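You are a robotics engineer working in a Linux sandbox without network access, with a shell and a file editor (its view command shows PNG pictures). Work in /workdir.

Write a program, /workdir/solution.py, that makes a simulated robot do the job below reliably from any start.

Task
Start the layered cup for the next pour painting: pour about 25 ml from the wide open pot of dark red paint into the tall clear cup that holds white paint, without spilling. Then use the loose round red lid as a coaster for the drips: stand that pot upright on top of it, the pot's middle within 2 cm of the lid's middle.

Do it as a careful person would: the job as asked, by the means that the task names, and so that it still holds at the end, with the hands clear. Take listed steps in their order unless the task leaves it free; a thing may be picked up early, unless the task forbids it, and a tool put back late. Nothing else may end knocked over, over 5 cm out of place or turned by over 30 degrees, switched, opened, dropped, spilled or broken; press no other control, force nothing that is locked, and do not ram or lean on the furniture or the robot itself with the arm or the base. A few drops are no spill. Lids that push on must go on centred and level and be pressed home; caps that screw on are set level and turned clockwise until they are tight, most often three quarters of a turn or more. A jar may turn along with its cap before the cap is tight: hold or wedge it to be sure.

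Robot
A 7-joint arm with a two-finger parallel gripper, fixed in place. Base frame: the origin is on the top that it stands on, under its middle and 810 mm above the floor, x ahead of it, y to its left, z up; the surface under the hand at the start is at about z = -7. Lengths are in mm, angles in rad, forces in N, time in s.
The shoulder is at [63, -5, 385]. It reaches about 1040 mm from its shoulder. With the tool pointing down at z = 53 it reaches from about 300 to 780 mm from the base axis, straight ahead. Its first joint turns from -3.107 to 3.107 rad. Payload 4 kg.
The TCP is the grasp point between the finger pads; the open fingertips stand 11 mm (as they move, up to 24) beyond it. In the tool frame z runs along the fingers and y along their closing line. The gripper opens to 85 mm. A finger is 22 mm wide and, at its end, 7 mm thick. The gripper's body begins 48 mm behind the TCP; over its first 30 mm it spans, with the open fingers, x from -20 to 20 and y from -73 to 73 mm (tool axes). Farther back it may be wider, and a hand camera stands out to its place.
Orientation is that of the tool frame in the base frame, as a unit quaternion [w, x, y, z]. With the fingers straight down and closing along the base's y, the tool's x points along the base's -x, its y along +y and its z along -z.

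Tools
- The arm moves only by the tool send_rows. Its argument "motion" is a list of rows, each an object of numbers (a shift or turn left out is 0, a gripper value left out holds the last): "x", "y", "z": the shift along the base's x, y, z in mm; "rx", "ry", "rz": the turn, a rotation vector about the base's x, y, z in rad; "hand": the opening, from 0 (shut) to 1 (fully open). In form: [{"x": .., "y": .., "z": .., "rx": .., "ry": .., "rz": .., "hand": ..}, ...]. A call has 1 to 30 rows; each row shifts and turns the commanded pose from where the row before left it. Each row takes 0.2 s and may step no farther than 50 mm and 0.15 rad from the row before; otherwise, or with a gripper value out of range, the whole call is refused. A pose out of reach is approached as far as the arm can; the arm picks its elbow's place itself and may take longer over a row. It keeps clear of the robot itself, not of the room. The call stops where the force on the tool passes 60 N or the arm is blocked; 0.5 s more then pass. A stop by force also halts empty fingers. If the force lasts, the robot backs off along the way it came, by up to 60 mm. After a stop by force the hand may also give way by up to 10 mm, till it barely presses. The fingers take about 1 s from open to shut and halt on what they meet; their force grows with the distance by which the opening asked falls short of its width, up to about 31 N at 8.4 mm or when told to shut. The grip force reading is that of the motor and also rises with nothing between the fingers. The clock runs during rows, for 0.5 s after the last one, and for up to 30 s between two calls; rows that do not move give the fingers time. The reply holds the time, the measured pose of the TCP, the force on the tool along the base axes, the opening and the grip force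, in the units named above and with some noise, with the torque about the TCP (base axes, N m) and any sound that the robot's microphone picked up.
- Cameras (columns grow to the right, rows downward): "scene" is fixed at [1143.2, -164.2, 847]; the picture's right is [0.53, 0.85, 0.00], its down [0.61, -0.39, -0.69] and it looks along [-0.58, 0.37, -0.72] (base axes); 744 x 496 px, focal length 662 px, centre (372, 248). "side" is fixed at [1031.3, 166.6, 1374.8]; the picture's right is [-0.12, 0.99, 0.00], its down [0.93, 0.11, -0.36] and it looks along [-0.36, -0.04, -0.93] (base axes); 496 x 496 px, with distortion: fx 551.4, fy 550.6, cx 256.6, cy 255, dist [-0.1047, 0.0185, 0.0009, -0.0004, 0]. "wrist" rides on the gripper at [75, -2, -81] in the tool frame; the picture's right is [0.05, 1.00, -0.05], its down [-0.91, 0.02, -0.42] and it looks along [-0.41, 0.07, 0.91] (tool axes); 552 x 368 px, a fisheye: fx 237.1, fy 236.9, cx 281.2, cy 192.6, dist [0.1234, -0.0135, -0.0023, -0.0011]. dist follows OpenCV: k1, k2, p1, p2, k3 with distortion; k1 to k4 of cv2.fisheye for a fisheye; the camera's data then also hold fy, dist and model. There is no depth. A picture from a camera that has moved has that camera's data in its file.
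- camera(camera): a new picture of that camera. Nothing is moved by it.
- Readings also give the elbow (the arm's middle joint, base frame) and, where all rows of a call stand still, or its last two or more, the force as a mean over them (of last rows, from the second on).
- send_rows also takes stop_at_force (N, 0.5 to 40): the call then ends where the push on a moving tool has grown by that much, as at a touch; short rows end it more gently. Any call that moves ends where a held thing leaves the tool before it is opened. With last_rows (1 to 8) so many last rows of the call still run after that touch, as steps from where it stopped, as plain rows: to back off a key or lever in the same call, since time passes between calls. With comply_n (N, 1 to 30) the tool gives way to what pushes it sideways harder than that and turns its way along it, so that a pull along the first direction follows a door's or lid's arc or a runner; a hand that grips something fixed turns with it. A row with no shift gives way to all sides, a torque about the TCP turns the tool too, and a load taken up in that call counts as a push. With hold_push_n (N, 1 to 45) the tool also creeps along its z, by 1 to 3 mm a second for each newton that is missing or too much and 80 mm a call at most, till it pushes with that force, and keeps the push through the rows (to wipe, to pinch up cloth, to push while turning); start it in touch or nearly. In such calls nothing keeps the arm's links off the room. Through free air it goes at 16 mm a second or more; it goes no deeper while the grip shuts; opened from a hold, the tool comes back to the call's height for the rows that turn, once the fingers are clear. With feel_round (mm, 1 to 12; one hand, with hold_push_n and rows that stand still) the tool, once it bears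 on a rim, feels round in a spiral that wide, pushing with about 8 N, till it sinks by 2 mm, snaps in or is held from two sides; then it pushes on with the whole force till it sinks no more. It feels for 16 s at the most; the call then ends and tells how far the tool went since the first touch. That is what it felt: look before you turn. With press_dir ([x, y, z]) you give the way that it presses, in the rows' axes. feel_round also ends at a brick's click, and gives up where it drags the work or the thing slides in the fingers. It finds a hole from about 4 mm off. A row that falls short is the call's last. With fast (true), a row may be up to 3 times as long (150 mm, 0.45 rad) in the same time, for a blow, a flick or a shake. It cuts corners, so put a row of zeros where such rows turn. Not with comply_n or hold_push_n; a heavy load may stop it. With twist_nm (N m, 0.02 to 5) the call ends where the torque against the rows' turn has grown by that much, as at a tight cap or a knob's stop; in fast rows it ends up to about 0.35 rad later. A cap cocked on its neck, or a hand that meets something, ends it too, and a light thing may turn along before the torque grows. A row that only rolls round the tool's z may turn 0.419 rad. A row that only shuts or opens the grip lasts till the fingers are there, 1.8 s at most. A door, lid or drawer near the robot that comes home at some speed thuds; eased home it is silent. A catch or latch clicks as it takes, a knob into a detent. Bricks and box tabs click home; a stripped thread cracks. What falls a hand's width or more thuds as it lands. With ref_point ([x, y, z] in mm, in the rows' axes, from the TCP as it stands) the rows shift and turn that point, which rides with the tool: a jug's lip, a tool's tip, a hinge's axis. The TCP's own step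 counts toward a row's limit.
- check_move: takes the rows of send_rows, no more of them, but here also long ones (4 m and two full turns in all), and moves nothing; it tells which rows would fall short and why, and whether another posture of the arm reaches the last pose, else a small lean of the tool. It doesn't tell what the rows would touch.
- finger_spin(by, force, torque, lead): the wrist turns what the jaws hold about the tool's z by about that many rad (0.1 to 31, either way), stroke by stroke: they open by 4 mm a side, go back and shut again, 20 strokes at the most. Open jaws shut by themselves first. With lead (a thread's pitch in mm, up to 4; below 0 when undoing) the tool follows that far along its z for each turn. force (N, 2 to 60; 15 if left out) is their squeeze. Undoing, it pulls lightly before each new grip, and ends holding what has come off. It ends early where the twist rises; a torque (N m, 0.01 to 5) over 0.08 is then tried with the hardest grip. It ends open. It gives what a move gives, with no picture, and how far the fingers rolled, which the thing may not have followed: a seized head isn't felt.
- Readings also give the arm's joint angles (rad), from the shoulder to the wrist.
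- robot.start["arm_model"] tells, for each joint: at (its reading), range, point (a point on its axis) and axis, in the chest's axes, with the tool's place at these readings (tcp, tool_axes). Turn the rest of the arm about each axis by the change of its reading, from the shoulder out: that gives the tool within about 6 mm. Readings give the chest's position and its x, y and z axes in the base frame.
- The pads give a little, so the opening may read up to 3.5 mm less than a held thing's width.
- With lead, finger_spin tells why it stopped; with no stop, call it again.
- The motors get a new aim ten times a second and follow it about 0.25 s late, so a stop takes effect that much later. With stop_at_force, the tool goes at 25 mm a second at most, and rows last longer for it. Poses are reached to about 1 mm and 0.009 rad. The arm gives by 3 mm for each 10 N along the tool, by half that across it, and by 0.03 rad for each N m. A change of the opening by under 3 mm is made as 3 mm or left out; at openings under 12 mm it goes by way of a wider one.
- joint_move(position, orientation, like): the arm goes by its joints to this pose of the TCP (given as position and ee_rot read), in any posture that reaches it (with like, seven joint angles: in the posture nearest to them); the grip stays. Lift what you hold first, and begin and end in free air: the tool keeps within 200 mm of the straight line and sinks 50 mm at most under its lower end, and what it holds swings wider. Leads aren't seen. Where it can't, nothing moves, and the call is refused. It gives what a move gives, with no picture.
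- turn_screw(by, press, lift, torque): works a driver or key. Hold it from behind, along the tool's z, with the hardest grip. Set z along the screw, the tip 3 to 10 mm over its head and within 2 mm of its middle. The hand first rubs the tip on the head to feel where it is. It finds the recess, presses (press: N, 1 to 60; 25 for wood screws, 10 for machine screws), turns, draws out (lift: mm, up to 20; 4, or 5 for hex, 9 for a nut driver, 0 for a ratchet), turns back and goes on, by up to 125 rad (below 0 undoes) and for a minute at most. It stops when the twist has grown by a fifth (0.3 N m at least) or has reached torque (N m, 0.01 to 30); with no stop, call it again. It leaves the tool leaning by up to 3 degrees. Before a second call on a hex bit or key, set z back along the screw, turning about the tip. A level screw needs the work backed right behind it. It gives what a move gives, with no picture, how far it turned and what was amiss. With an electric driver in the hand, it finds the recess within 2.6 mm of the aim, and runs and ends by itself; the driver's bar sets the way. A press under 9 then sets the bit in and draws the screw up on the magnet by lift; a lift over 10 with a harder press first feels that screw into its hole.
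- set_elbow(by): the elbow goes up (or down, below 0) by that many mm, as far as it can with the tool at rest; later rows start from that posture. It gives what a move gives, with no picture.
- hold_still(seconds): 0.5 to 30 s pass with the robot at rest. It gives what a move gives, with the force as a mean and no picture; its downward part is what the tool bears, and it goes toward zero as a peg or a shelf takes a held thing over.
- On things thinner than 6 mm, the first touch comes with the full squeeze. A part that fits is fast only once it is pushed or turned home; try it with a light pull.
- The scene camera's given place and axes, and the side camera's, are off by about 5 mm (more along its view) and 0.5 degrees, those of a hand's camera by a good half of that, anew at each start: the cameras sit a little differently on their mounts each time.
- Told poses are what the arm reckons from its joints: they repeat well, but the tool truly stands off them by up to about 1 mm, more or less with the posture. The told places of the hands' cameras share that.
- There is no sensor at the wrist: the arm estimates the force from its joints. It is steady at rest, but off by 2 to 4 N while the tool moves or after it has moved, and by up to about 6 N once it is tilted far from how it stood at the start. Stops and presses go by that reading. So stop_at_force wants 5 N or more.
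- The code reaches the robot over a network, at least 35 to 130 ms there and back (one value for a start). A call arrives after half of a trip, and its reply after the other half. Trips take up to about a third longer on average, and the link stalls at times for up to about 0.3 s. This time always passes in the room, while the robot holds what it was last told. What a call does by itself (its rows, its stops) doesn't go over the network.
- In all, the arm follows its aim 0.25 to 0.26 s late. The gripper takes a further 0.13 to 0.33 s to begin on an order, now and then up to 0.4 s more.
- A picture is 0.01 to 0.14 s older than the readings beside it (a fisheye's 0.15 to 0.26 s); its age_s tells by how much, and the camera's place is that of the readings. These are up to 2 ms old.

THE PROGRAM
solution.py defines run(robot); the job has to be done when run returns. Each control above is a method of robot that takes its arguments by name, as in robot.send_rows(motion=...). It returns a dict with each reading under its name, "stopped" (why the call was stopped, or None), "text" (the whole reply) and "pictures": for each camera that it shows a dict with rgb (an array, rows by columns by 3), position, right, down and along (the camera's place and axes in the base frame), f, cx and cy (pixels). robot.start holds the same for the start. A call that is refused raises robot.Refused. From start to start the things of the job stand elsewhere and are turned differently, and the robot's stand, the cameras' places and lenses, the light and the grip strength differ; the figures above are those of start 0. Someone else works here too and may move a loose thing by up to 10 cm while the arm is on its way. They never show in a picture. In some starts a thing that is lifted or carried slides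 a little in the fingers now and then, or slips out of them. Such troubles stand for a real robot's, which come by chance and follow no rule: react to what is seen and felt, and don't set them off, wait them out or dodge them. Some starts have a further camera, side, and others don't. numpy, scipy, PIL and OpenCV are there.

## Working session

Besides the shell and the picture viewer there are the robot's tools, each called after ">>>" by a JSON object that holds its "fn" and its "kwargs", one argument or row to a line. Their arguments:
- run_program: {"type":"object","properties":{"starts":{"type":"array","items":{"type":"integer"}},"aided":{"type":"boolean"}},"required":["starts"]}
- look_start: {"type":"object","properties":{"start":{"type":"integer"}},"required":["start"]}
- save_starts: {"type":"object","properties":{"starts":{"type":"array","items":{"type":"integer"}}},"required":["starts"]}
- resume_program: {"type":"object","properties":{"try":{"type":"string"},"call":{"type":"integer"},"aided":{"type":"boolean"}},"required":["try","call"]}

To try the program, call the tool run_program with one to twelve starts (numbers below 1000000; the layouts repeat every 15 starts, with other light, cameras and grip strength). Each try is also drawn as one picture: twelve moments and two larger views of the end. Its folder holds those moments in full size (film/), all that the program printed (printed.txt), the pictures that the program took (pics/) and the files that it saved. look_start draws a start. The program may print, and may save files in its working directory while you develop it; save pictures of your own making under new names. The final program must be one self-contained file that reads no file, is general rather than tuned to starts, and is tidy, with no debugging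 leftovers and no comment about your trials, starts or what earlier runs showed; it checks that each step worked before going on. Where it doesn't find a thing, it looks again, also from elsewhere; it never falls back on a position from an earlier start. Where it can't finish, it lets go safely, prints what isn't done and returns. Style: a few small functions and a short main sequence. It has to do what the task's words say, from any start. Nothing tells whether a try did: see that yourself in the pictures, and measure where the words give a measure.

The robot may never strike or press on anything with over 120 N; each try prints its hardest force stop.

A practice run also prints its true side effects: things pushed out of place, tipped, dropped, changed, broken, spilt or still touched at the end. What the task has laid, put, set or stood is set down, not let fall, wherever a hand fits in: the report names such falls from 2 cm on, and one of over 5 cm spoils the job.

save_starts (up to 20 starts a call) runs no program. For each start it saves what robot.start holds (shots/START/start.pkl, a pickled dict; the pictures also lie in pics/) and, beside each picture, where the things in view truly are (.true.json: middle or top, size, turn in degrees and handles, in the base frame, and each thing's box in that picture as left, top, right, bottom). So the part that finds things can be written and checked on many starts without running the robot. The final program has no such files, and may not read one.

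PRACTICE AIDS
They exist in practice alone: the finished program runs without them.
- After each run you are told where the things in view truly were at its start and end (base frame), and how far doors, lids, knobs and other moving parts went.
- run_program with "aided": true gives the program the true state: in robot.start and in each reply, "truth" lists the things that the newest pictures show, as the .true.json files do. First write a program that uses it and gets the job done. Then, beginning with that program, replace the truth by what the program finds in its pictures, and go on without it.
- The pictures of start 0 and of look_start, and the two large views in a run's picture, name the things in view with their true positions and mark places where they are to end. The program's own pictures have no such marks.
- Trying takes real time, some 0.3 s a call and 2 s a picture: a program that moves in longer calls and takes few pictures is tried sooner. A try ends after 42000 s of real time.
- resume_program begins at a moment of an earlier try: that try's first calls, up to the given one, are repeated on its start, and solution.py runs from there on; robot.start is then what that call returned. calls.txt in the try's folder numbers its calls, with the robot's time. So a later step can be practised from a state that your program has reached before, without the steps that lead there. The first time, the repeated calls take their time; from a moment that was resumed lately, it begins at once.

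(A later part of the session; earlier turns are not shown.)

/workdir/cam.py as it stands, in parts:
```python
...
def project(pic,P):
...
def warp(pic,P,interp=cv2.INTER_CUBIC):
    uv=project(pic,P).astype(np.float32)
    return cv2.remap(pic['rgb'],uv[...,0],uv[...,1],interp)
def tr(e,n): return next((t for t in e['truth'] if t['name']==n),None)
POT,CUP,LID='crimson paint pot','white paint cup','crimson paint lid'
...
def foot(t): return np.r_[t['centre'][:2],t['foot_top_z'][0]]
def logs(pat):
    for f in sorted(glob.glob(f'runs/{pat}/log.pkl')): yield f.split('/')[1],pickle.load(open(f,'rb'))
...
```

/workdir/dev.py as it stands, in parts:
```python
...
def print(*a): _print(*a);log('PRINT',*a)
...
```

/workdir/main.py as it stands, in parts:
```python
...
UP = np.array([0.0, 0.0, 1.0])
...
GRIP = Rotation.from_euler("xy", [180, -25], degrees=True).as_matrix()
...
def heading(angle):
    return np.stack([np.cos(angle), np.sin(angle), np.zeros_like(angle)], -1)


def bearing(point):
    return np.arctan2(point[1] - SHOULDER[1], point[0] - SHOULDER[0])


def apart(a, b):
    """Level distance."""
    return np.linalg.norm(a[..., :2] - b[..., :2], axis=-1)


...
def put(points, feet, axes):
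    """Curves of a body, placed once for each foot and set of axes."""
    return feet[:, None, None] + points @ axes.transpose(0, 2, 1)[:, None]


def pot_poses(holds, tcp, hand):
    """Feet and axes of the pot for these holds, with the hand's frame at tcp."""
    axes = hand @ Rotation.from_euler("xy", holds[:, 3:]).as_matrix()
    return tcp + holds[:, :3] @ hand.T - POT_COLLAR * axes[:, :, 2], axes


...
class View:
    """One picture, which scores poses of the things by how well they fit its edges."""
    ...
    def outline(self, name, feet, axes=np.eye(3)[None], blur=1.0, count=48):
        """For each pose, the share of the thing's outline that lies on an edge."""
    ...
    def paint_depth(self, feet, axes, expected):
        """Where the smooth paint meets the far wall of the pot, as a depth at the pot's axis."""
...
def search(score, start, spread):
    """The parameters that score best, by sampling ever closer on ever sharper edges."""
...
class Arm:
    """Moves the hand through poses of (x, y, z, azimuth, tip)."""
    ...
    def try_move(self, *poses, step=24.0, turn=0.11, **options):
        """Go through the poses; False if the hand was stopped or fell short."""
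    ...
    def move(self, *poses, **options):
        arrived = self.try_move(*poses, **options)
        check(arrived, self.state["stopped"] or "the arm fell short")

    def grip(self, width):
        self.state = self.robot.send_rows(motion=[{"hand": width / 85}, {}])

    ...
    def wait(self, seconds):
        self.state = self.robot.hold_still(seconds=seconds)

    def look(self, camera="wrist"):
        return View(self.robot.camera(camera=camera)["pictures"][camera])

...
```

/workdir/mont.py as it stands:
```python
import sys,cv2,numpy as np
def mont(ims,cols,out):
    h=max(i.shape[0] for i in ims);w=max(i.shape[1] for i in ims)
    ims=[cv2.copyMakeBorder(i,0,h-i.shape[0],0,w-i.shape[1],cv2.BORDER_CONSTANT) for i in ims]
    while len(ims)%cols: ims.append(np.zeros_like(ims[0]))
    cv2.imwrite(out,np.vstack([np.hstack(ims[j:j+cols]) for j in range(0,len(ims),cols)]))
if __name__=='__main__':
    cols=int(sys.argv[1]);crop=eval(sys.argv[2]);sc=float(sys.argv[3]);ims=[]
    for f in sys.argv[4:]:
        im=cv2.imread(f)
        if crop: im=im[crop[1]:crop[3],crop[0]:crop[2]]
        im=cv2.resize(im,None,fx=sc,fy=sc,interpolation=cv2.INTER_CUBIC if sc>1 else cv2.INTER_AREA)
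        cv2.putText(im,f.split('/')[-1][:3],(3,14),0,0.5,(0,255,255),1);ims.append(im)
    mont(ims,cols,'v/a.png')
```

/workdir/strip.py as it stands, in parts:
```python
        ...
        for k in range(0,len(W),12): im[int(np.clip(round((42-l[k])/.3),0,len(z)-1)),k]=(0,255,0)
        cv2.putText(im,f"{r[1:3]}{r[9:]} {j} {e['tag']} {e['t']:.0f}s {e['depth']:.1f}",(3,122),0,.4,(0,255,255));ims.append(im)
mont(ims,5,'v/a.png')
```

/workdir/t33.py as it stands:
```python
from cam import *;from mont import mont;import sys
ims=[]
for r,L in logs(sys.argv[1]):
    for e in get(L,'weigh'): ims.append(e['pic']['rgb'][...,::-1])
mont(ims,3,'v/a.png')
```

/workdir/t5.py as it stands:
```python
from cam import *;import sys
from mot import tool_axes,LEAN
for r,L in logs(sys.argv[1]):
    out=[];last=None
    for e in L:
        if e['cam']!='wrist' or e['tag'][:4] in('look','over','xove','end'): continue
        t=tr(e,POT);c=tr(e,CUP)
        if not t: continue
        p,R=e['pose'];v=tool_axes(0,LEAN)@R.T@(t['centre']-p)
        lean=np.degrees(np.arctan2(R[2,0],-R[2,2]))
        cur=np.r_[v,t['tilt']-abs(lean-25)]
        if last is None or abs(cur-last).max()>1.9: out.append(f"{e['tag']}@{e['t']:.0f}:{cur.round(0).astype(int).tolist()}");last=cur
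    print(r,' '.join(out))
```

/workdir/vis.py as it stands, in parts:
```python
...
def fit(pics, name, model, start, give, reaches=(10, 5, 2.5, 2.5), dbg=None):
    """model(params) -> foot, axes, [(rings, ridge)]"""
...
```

```bash
cd /workdir && grep -l inhand t*.py; cat $(grep -l "inhand.pkl','wb'" t*.py | head -1); cat > t36.py <<'E'
from cam import logs,tr,foot,POT,CUP,LID,pickle
from main import *
import sys
np.set_printoptions(precision=1,suppress=True,linewidth=220)
for r,L in logs(sys.argv[1]):
    o=[]
    for j,e in enumerate(L[:34]):
        if 'hold' not in e: continue
        v=View(e['pic']);p,R=e['pose'];H=R@GRIP.T
        h,f=search(lambda t,b:v.outline('pot',*pot_poses(t,p,H),b),e['hold'],[3,1.5,3,.03,.07]);o.append(np.degrees(h[4]))
    print(r[2:],np.array(o))
E
python t36.py '01[34]*'
```

```text
t6.py
t7.py
t9.py
from cam import *;from vis import *;import sys,time
from mot import tool_axes,LEAN
OUT={}
for r,L in logs(sys.argv[1]):
    p=np.array([-2,0,11,0,0.]);ref=None;E=[];Q=[];S=[]
    for j,e in enumerate(L):
        if e['cam']!='wrist' or e['tag'][:3] not in('gri','lif','cup','til'): continue
        t=tr(e,POT);tcp,R=e['pose'];U=R@tool_axes(0,LEAN).T
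        p,q,(f,ax)=in_hand(e['pic'],tcp,U,p)
        OUT[r,j]=(p,q,f,ax)
        if ref is None: a0=p[3:].copy()
        ax2=U@Rot.from_rotvec([*(p[3:]-a0),0]).as_matrix()
        err=np.r_[U.T@(f+21*ax[:,2]-t['centre']),np.degrees(np.arccos(ax2[2,2]))-t['tilt']]
        if ref is None: ref=np.r_[err[:3],0]
        E.append(err-ref);Q.append(q)
    E=np.array(E);print(r[2:],'a0',np.degrees(a0).round(1),'maxpos',abs(E).max(0)[:3].round(1),'tilt err',E[:,3].round(1),'q',np.min(Q).round(2))
pickle.dump(OUT,open('inhand.pkl','wb'))
3_start15 [ 1.2  3.8 -0.2 -0.2 -0.1  3.  -0.8  3.1  2.4  2.9  1.1  1.3  1.4  1.2 -0.6 -0.9 -0.8 -0.8 -0.8  1.4 -0.   1.2  1.3]
3_start18 [ 0.7  0.3 -1.   0.1 -0.3  6.5  5.   5.   4.1  4.5 -1.1 -0.4 -0.4 -0.4 -0.2 -0.5]
3_start19 [ 1.   1.   1.   1.7  1.1  2.2  3.   2.9  4.   4.  -0.3  2.1  2.1  2.1  0.6  1.1]
3_start24 [ 0.3 -0.8  1.5  1.3  1.1  1.5  1.1  0.5  0.6  1.5  1.6  1.6  1.3 -0.8 -0.5]
4_start17 [0.8 0.3 1.4 1.2 1.3 3.8 1.4 1.5 0.9 0.9 2.  1.8 2.1 2.5 0.3 1.4]
4_start19 [ 1.6  2.1  2.3  1.6  0.7  5.5  4.   5.3  4.9  3.   1.4  0.4  0.5 -0.   1.4  0.8]
4_start20 [2.6 2.5 2.8 5.8 3.  6.  3.4 6.  3.9 2.8 3.1 2.7 2.5 3.  1.8 2.3]
4_start21 [ 0.1 -1.  -1.2 -1.1 -2.4 -5.6 -4.8 -4.6 -4.8 -4.8 -6.3 -5.9]
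4_start22 [-0.1  1.8  3.1  1.2 -0.5  1.2 -0.7 -0.7  0.4  0.4  2.1  2.   0.8  1.2  0.6 -0.1]
4_start23 [0.2 0.5 1.  0.3 1.  1.4 1.2 1.1 1.1 1.1 1.5 1.8 1.8 1.7 0.7 0.8]
4_start25 [ 0.  -0.3 -0.4 -0.4 -0.1  3.5  2.6  0.9  0.7  0.   1.   0.8  0.3  0.9  0.3  0.7]
4_start26 [-2.4 -3.9 -4.4 -3.5 -3.8 -1.  -1.3 -1.5 -1.7 -0.7 -2.5 -3.2 -4.1 -3.9 -2.8 -1.  -1.  -1.6 -1.2 -5.1 -4.8]
4_start27 [0.7 0.9 2.6 0.8 0.7 3.8 5.3 3.1 2.8 2.1 1.  0.2 0.6 0.3 0.7 0.6]
4_start28 [-1.4 -0.  -2.2 -1.9 -1.  -0.4 -3.5 -2.7 -1.9 -0.6 -0.   1.9  1.9  2.   0.8 -0.5]
4_start29 [-1.   0.4 -0.6 -0.  -1.1  0.9 -0.7 -0.5 -0.4 -1.2 -1.5 -2.6 -2.5 -2.5 -0.1 -0.4]
4_start31 [ 1.2  1.5  1.2  0.3  1.2  1.1 -0.   0.   0.8  0.7  0.8  1.4  1.4  1.6 -1.4 -0.4]
```

```bash
cd /workdir && cat > t37.py <<'E'
from cam import logs,tr,warp,POT
from main import *
from mont import mont
import sys
ims=[]
for r,L in logs(sys.argv[1]):
    for j in eval(sys.argv[2]):
        e=L[j];v=View(e['pic']);p,R=e['pose'];H=R@GRIP.T
        h,f=search(lambda t,b:v.outline('pot',*pot_poses(t,p,H),b),e['hold'],[3,1.5,3,1e-5,1e-5])
        f,ax=pot_poses(h[None],p,H)
        x,y=np.meshgrid(np.arange(40,-40,-.2),np.arange(40,-40,-.2),indexing='ij')
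        im=warp(e['pic'],put(np.dstack([x,y,0*x+42]),f,ax)[0]).astype(float)
        im=(255*(im/np.median(im[...,0])/1.7).clip(0,1)**.8).astype('uint8')[...,::-1].copy()
        cv2.putText(im,f"{r[9:]} {j}",(3,14),0,.5,(0,255,255));ims.append(im)
mont(ims,4,'v/a.png')
E
python t37.py '014_start2[0278]' '[10,13,16]'
```

```text
(no output)
```

View /workdir/v/a.png

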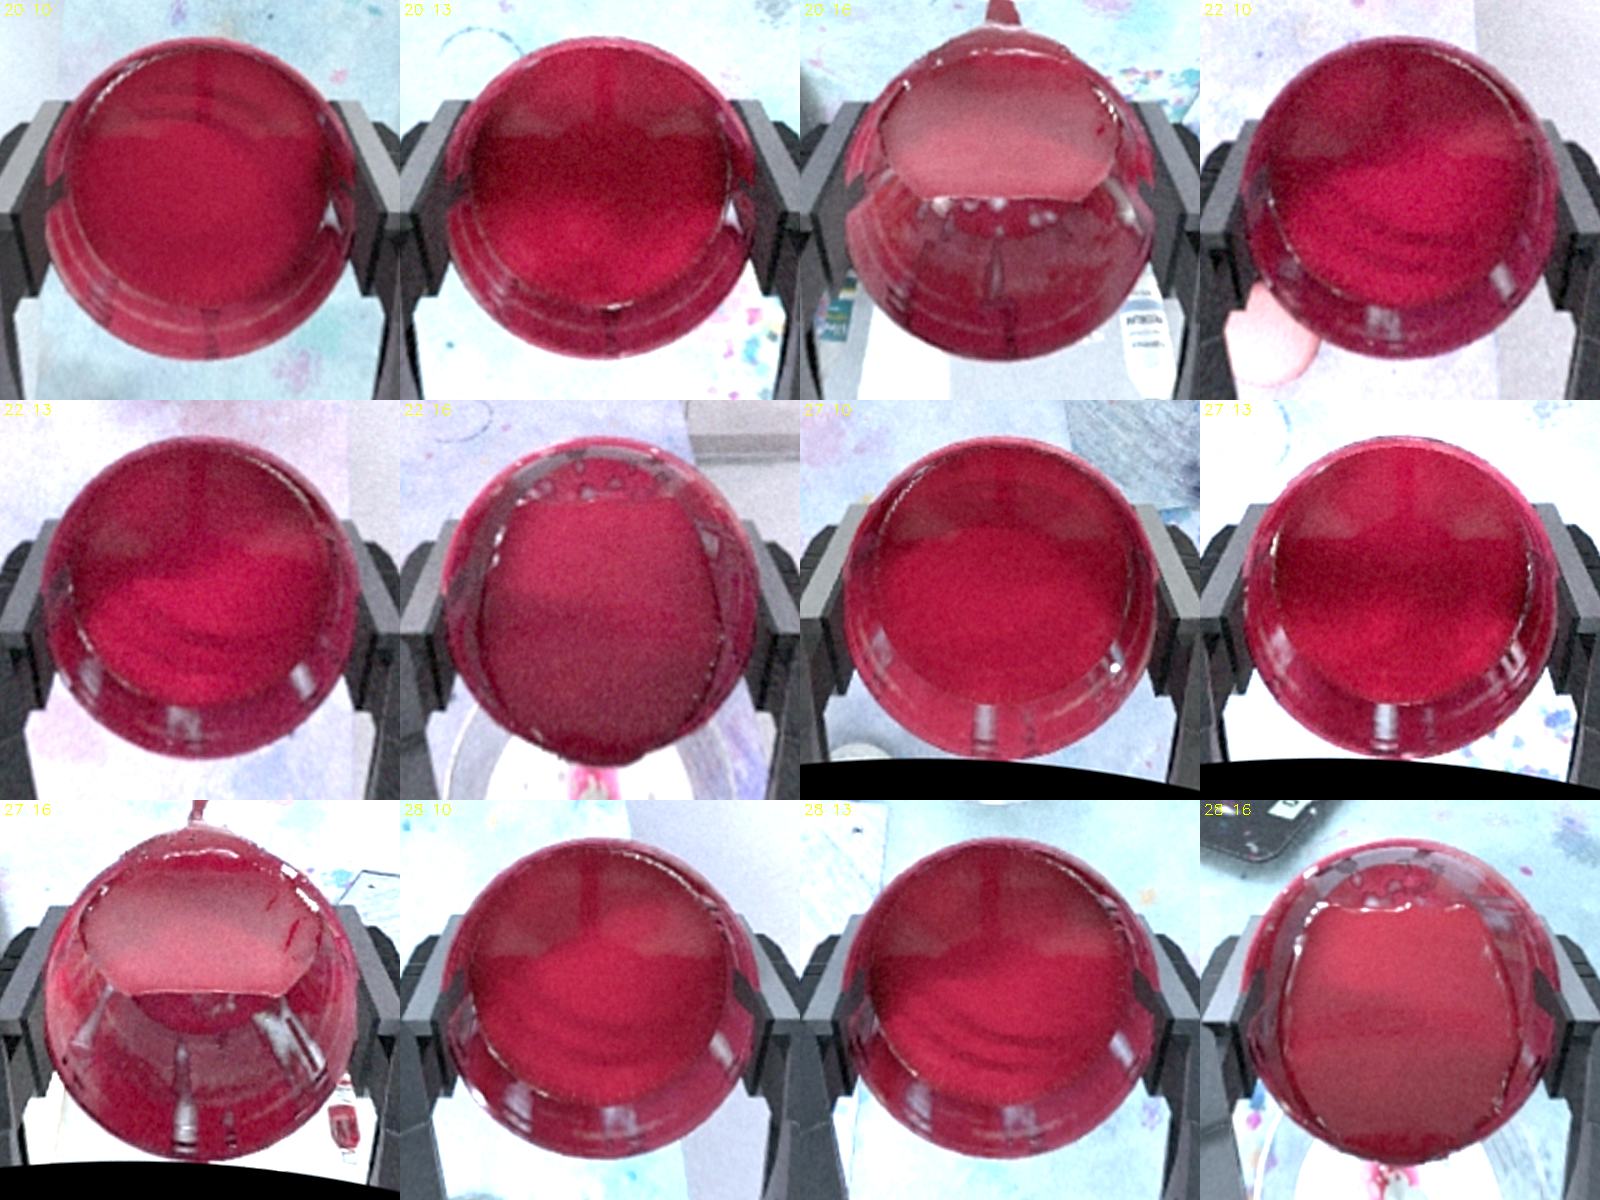

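```bash
cd /workdir && cat > t38.py <<'E'
from cam import logs,tr,warp,POT,CUP,foot
import vis,sys,numpy as np,cv2
from mont import mont
from cam import project
ims=[]
for r,L in logs(sys.argv[1]):
    o=[];p=None
    m=lambda c:(c[:3],np.eye(3),[np.array([[31.0,1.5],[30.9+.1*c[3],c[3]]]),vis.CUP_RIM])
    for j,e in enumerate(L[:-1]):
        if e['tag']=='find_cup'==L[j+1]['tag']:
            pics=[e['pic'],L[j+1]['pic']]+([L[j+2]['pic']] if L[j+2]['tag']=='bring_to_cup' else [])
            c,q=vis.fit(pics,'cup',m,[*foot(tr(e,CUP)),58],np.array([20,20,10,10.]),reaches=(14,8,4,2.5,2.5));o.append((j,c[2:].round(1),round(c[2]+c[3],1)))
            if len(pics)==3:
                u=project(pics[2],tr(e,CUP)['centre']).astype(int);ims.append(cv2.resize(pics[2]['rgb'][max(0,u[1]-80):u[1]+60,u[0]-70:u[0]+70,::-1],None,fx=3,fy=3,interpolation=cv2.INTER_CUBIC))
    print(r,o)
    for e in (L[-1],L[-2]):
        u=project(e['pic'],tr(L[-1],CUP)['centre']).astype(int);ims.append(cv2.resize(e['pic']['rgb'][max(0,u[1]-35):u[1]+35,u[0]-35:u[0]+35,::-1],None,fx=6,fy=6,interpolation=cv2.INTER_CUBIC))
mont(ims,4,'v/a.png')
E
python t38.py '015*'
```

```text
015_start19 [(2, array([-2.3, 56.7]), np.float64(54.5)), (34, array([-2.5, 56.6]), np.float64(54.1)), (61, array([-2.4, 60.8]), np.float64(58.4))]
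015_start27 [(2, array([-3.5, 56.4]), np.float64(52.9)), (21, array([-3.6, 56.2]), np.float64(52.6)), (44, array([-3.4, 60.8]), np.float64(57.4))]
015_start29 [(2, array([-7.5, 55.9]), np.float64(48.4)), (21, array([-7.5, 56.2]), np.float64(48.7)), (44, array([-7.7, 61.3]), np.float64(53.6))]
```

View /workdir/v/a.png

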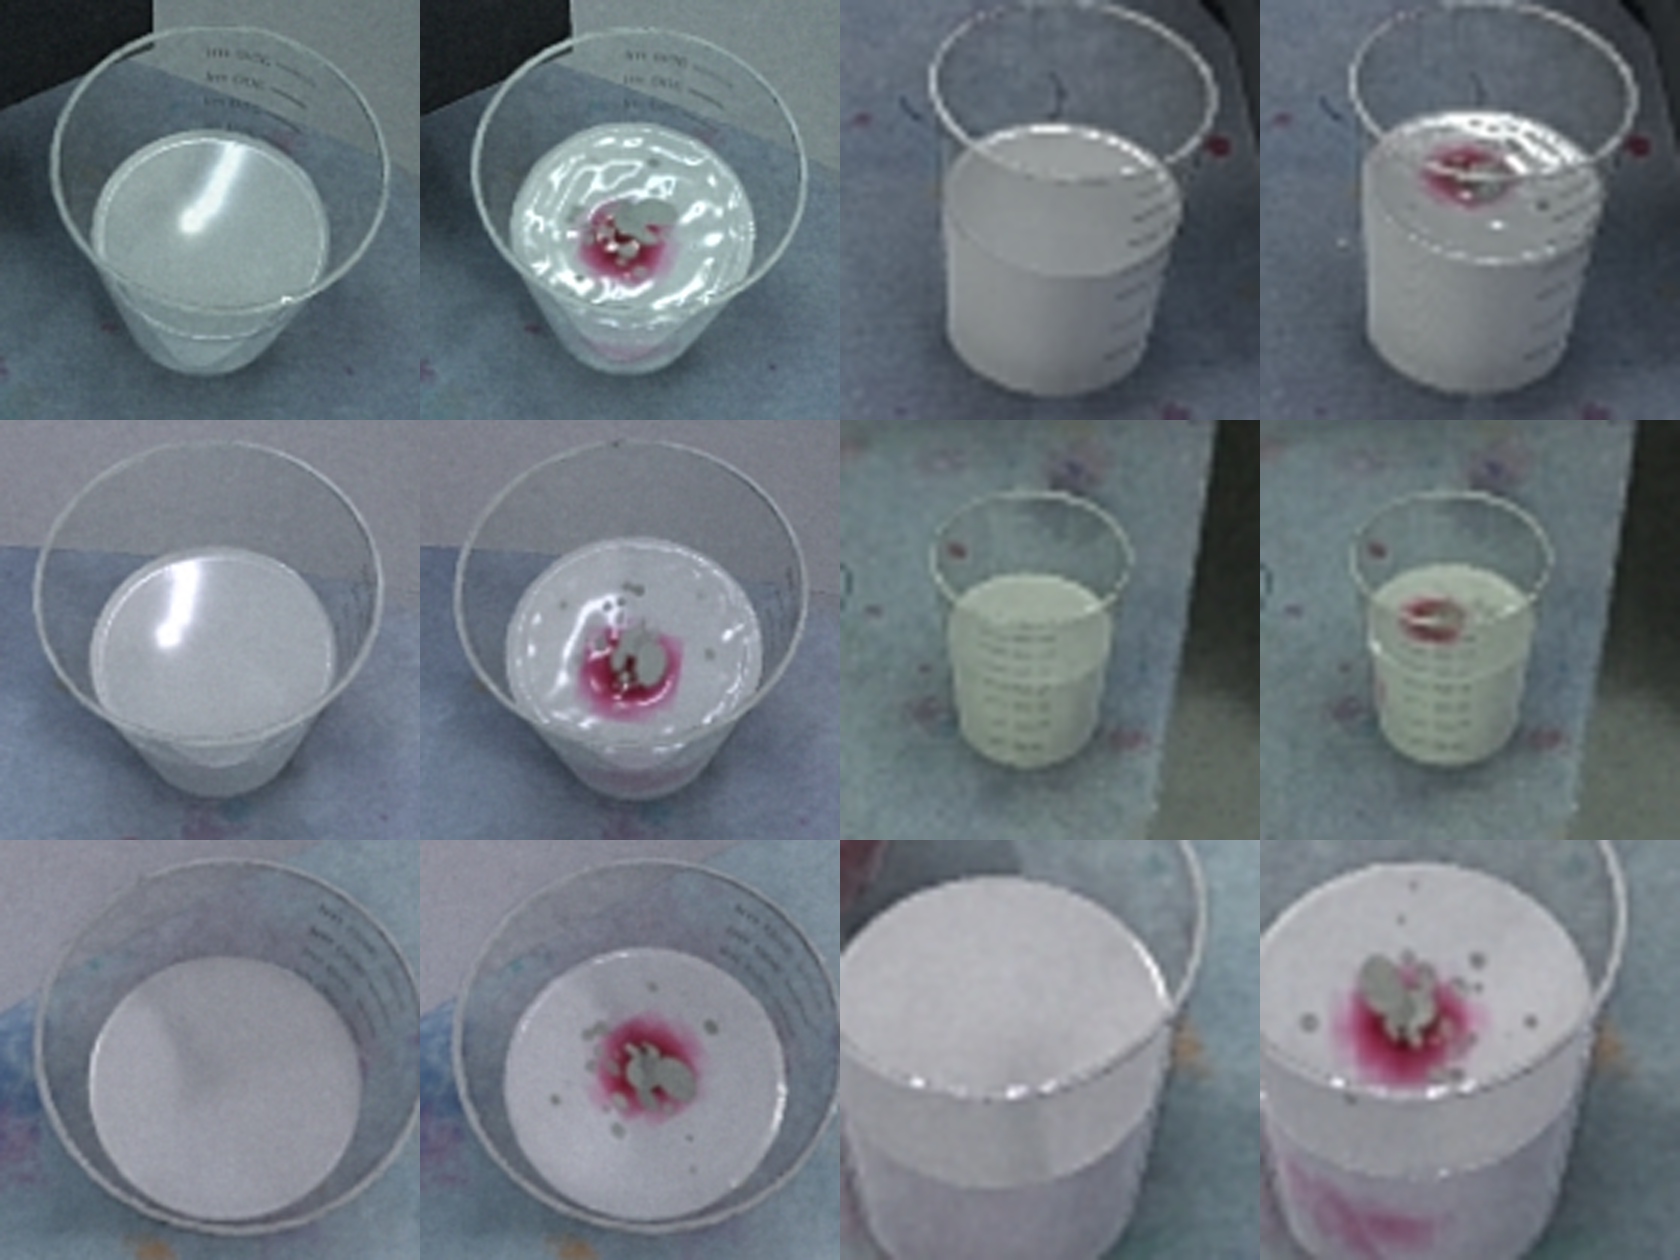

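```bash
cd /workdir && cat > weigh2.py <<'E'

def _run(robot):
    arm=Arm(robot);S=np.array([285.,-126,10]);T=np.radians(25)
    def at(p,r,h): b=bearing(p);return np.r_[p+r*heading(b)+h*UP,b+np.pi/2,T]
    def carry(a,b,r,h):
        arm.move(at(a,r,230));arm.grip(30);arm.move(at(a,r,h-12),step=12);arm.grip(0);arm.wait(1)
        arm.move(at(a,r,230),step=8);arm.move(at(b,r,230),step=12);arm.move(at(b,r,h+5),step=10);arm.try_move(at(b,r,h-12),step=3,stop_at_force=8)
        arm.grip(30);arm.move(at(b,r,200));arm.wait(3);arm.look(tag='weigh');arm.look('scene',tag='weigh')
    C=np.array([307.,415,-8]);M=np.array([429.,-63,-8])
    carry(C,S,39.5,100);carry(S,C,39.5,100);carry(M,S,34.5,85)
E
cat main.py dev.py weigh2.py > solution.py
```

```text
(no output)
```

>>> {"fn": "run_program", "kwargs": {
  "starts": [29],
  "aided": true
}}

```text
start 29: the program ran to its end; ended at 116 s after 45 calls; force stops 0; side effects: cup was pushed out of place; picture: runs/016_start29/film.png
truly, at the start (base frame, mm): crimson paint pot middle [403.0, 391.0, 13.0], turned -44.0 degrees; white paint cup middle [307.0, 415.0, 42.0], turned 145.0 degrees; crimson paint lid middle [553.0, 551.0, -2.0], turned -167.0 degrees; thin white paint pot middle [513.0, 72.0, 18.0], turned -1.0 degrees; thin white paint lid middle [513.0, 72.0, -3.0], turned -1.0 degrees; magenta paint pot middle [571.0, 40.0, 18.0], turned 163.0 degrees; mixing cup middle [429.0, -63.0, 35.0], turned -127.0 degrees; magenta paint lid middle [571.0, 40.0, -3.0], turned 163.0 degrees; gold paint pot middle [626.0, -17.0, 19.0], turned 149.0 degrees; mixing cup middle [507.0, -124.0, 35.0], turned -132.0 degrees; gold paint lid middle [625.0, -17.0, -3.0], turned 149.0 degrees
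truly, at the end (base frame, mm): crimson paint pot middle [403.0, 391.0, 13.0], turned -44.0 degrees; white paint cup middle [313.0, 424.0, 42.0], turned 146.0 degrees; crimson paint lid middle [553.0, 551.0, -2.0], turned -167.0 degrees; mixing cup middle [291.0, -130.0, 53.0], turned -145.0 degrees; stir stick middle [427.0, -201.0, 72.0], turned -111.0 degrees; stir stick middle [408.0, -249.0, 72.0], turned -111.0 degrees; kitchen scale middle [261.0, -112.0, 1.0], turned -133.0 degrees; stir stick middle [390.0, -296.0, 72.0], turned -111.0 degrees; stick holder middle [399.0, -245.0, 15.0], turned -111.0 degrees; kitchen scale tare button middle [160.0, -93.0, 11.0], slid to -0.0 (shut 0.0, open 2.0); mixing cup middle [507.0, -124.0, 35.0], turned -132.0 degrees; dial middle [214.0, -353.0, 40.0], turned to 0.0 degrees (shut 0.0, open 355.0); sponge middle [125.0, -272.0, 8.0]; kitchen timer middle [214.0, -353.0, 9.0], turned -141.0 degrees; paint brush middle [475.0, -335.0, 0.0], turned 47.0 degrees; small measuring cup middle [602.0, -126.0, 15.0], turned -163.0 degrees
truly, parts that move: blower impeller turns from 0 (shut) to 360 (open) degrees: -0 at the start, -0 to -0 on the way, -0 at the end; blower switch turns from 8 (shut) to -8 (open) degrees: 8 at the start, 8 to 8 on the way, 8 at the end; kitchen scale tare button slides from 0 (shut) to 2 (open) mm: -0 at the start, -0 to -0 on the way, -0 at the end; dial turns from 0 (shut) to 355 (open) degrees: 0 at the start, 0 to 0 on the way, 0 at the end
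```

```bash
cd /workdir && cp main.py solution.py; python t33.py '016*'
```

```text
(no output)
```

View /workdir/v/a.png

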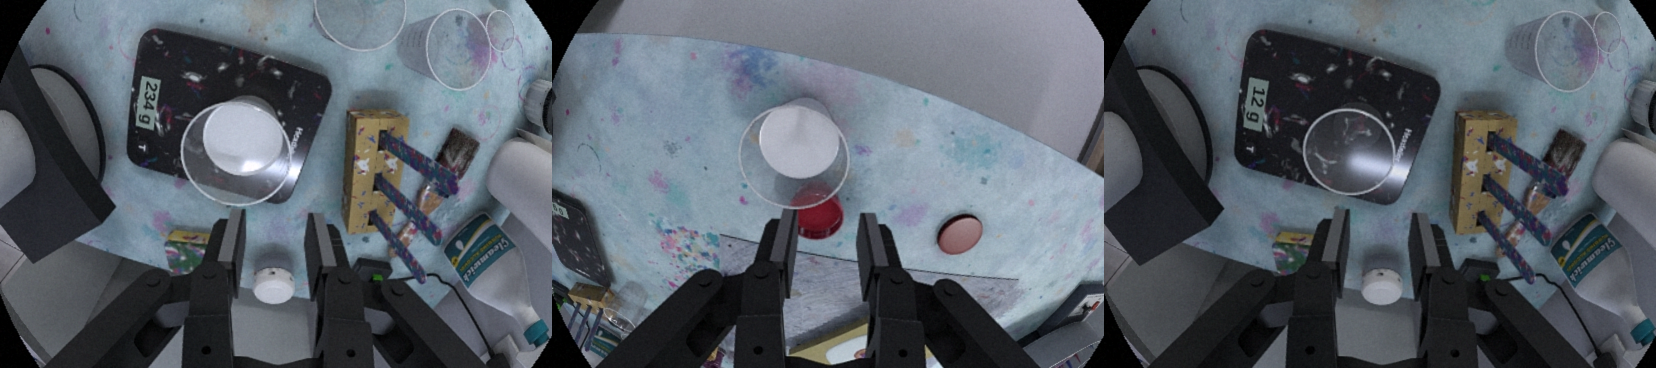

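```bash
cd /workdir; cat > t39.py <<'E'
from cam import logs,tr,foot,POT
from main import *
import sys
for r,L in logs(sys.argv[1]):
    o=[]
    for e in L[4:11]:
        v=View(e['pic']);p,R=e['pose'];H=R@GRIP.T
        if 'hold' in e: o.append(e['depth']);continue
        f,q=search(lambda feet,b:v.outline('pot',feet,blur=b),foot(tr(e,POT)),[4,4,3])
        o.append(v.paint_depth(f[None],H[None],None))
    print(r,np.round(o,1))
E
python t39.py '01[34]*'; for d in runs/00* runs/01[012]*; do [ -f $d/printed.txt ] && grep -liE 'slip|lost' $d/printed.txt $d/log.txt 2>/dev/null; done; python t5.py '01[012]*' | cut -c1-200
```

```text
013_start15 [30.7 30.1 22.8 24.9 28.4 27.7 28.2]
013_start18 [23.4 35.8 23.2 25.1 28.6 28.5 27.9]
013_start19 [29.3 21.7 23.4 25.  28.6 27.6 27.8]
013_start24 [21.2 32.1 21.9 28.3 28.6 28.8 27.8]
014_start17 [20.  23.8 23.5 26.5 27.8 28.4 28.1]
014_start19 [35.9 35.9 23.3 27.4 28.5 28.1 28.6]
014_start20 [25.  29.4 23.  25.7 28.3 28.5 28.7]
014_start21 [33.  35.9 23.  25.3 28.6 27.7 27.2]
014_start22 [33.6 24.4 23.3 28.5 28.5 28.5 28.2]
014_start23 [33.4 30.8 24.1 26.  28.4 28.  28. ]
014_start25 [35.9 33.5 22.5 24.9 28.6 27.6 27.7]
014_start26 [33.2 35.7 23.3 25.2 28.9 25.4 27. ]
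014_start27 [24.2 29.4 24.2 26.2 27.5 27.9 28.2]
014_start28 [29.4 35.9 22.3 24.8 27.8 27.9 27.7]
014_start29 [23.4 35.8 22.4 25.3 27.  27.2 27.8]
014_start31 [35.6 24.3 24.4 28.3 27.3 27.9 27.7]
runs/011_start10/log.txt
010_start0 gripped@37:[-1, 0, -8, 0]
010_start12 gripped@37:[-1, 0, -7, 0]
010_start14 gripped@34:[1, 0, -5, 0]
010_start16 gripped@39:[-1, 0, -6, 0] open@147:[-1, 0, -12, -5]
010_start3 gripped@34:[2, 0, -5, 0] trouble@36:[-1, -11, -91, 0]
010_start4 gripped@36:[1, 0, -4, 0] cup43@70:[2, -2, -3, 3] tilt47@86:[2, -1, -3, -1] cup47@97:[2, -1, -3, 3] tilt51@112:[2, -1, -3, -1] cup51@124:[1, -2, -3, 3] lid110@130:[1, 0, 1, 2]
011_start0 gripped@39:[-4, 0, -8, 0] cup0@47:[-4, 0, -9, 3] tilt40@62:[-6, 2, -11, -1] cup40@77:[-5, 2, -10, 5] tilt44@92:[-14, 2, -14, -1] cup44@107:[-14, 2, -14, 6] tilt49@122:[-14, 2, -14, -1] cup4
011_start10 xgripped@34:[-3, 0, -6, 1] slip@41:[0, -6, -126, 0] gripped@53:[-3, 0, -6, 1] lifted@57:[-2, -1, -27, 0] tilt25@66:[-5, -2, -27, -5] cup40@91:[-5, -2, -28, 6] tilt44@105:[-6, -2, -26, -8] 
011_start11 gripped@37:[-1, 0, -5, 0]
011_start13 gripped@36:[-4, -1, -6, 0]
011_start16 gripped@40:[-3, 0, -8, 0] lifted@44:[-1, -2, -29, 13] tilt25@53:[-12, -2, -27, -12] tilt40@63:[-13, -2, -25, -18] cup40@78:[-13, -2, -26, 19] tilt44@93:[-13, -2, -26, -18] cup44@109:[-14, 
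011_start2 gripped@38:[-2, 0, -7, 0] cup49@141:[-4, -1, -8, 2] open@159:[-3, 0, -9, 0]
011_start3 gripped@34:[-1, 1, -5, 0] cup0@44:[-1, -1, -6, 4] tilt25@48:[-1, -2, -5, -5] cup40@71:[-1, -2, -5, 7] tilt44@85:[0, -3, -5, -9] cup44@99:[-1, -3, -9, 14] tilt49@113:[0, -2, -8, -13] cup49@1
011_start5 gripped@36:[-3, 0, -5, 1] cup44@101:[-3, 2, -4, 3] tilt49@115:[-3, 1, -4, 0] cup49@129:[-3, 2, -5, 3] open@147:[-3, 1, -6, 0]
011_start6 gripped@38:[-2, 0, -8, 0] lifted@42:[-3, 0, -12, 0] lid110@142:[-6, -2, -10, 7] open@153:[-5, -4, -13, 0]
012_start19 gripped@21:[-3, 0, -7, 0]
012_start9 gripped@24:[-3, 0, -6, 1] tilt25@39:[-7, -1, -3, 4] tilt20@58:[-8, -1, 0, 6] cup48@75:[-7, 0, 2, 10] open@96:[0, -1, -2, 0]
```

```bash
cd /workdir && for d in runs/01[34]_*; do grep confirmed $d/log.txt | awk '{printf "%s:%s ",$2,$NF}'; echo; done; cat > t40.py <<'E'
from cam import logs,tr,foot,POT,LID
from main import *
import sys
for r,L in logs(sys.argv[1]):
    o=[]
    for e in L[4:6]+[L[-3]]:
        v=View(e['pic'])
        f,q=search(lambda feet,b:v.outline('pot',feet,blur=b),foot(tr(e,POT)),[4,4,3])
        g,q2=search(lambda feet,b:v.outline('lid',feet,blur=b),f-(10.5*UP if e is L[-3] else 0),[4,4,3])
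        o+=[q2,apart(f,g)]
    print(r,np.round(o,2))
E
python t40.py '01[34]*'
```

```text
pot:0.86 pot:0.87 pot:0.8 cup:0.86 lid:0.88 pot:0.81 lid:0.64 
pot:0.84 pot:0.84 pot:0.81 cup:0.8 lid:0.84 pot:0.78 lid:0.6 
pot:0.86 pot:0.87 pot:0.84 cup:0.83 lid:0.87 pot:0.81 lid:0.64 
pot:0.85 pot:0.85 pot:0.82 cup:0.86 lid:0.88 pot:0.8 lid:0.65 
pot:0.86 pot:0.86 pot:0.83 cup:0.85 lid:0.87 pot:0.8 lid:0.66 
pot:0.86 pot:0.86 pot:0.82 cup:0.84 lid:0.87 pot:0.8 lid:0.63 
pot:0.85 pot:0.86 pot:0.79 cup:0.79 lid:0.86 pot:0.79 lid:0.65 
pot:0.85 pot:0.83 pot:0.78 cup:0.83 lid:0.85 pot:0.79 lid:0.61 
pot:0.84 pot:0.83 pot:0.8 cup:0.84 lid:0.86 pot:0.78 lid:0.67 
pot:0.85 pot:0.84 pot:0.8 cup:0.82 lid:0.86 pot:0.74 lid:0.62 
pot:0.83 pot:0.83 pot:0.8 cup:0.86 lid:0.83 pot:0.75 lid:0.61 
pot:0.83 pot:0.83 pot:0.75 cup:0.85 lid:0.85 pot:0.75 lid:0.57 
pot:0.87 pot:0.88 pot:0.8 cup:0.79 lid:0.87 pot:0.82 lid:0.6 
pot:0.84 pot:0.84 pot:0.78 cup:0.86 lid:0.86 pot:0.8 lid:0.67 
pot:0.84 pot:0.84 pot:0.78 cup:0.76 lid:0.85 pot:0.76 lid:0.63 
pot:0.85 pot:0.84 pot:0.77 cup:0.82 lid:0.86 pot:0.78 lid:0.58 
013_start15 [0.87 6.84 0.86 6.98 0.64 3.09]
013_start18 [0.83 8.94 0.82 8.77 0.6  1.33]
013_start19 [0.85 7.74 0.84 7.3  0.64 1.73]
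013_start24 [0.85 7.94 0.85 7.32 0.65 0.7 ]
014_start17 [0.86 7.32 0.87 8.4  0.66 3.37]
014_start19 [0.86 8.6  0.86 8.9  0.63 1.93]
014_start20 [0.84 8.2  0.84 7.79 0.65 0.96]
014_start21 [0.85 6.12 0.85 7.68 0.61 5.84]
014_start22 [0.84 7.18 0.85 8.21 0.67 1.48]
014_start23 [0.84 6.98 0.85 7.81 0.62 1.47]
014_start25 [0.83 8.91 0.85 9.34 0.61 1.05]
014_start26 [0.84 7.33 0.83 8.56 0.57 1.01]
014_start27 [0.86 8.44 0.86 8.15 0.6  0.6 ]
014_start28 [0.84 7.55 0.84 9.21 0.67 2.87]
014_start29 [0.84 8.38 0.83 8.79 0.63 3.82]
014_start31 [0.85 8.02 0.85 8.76 0.59 0.29]
```

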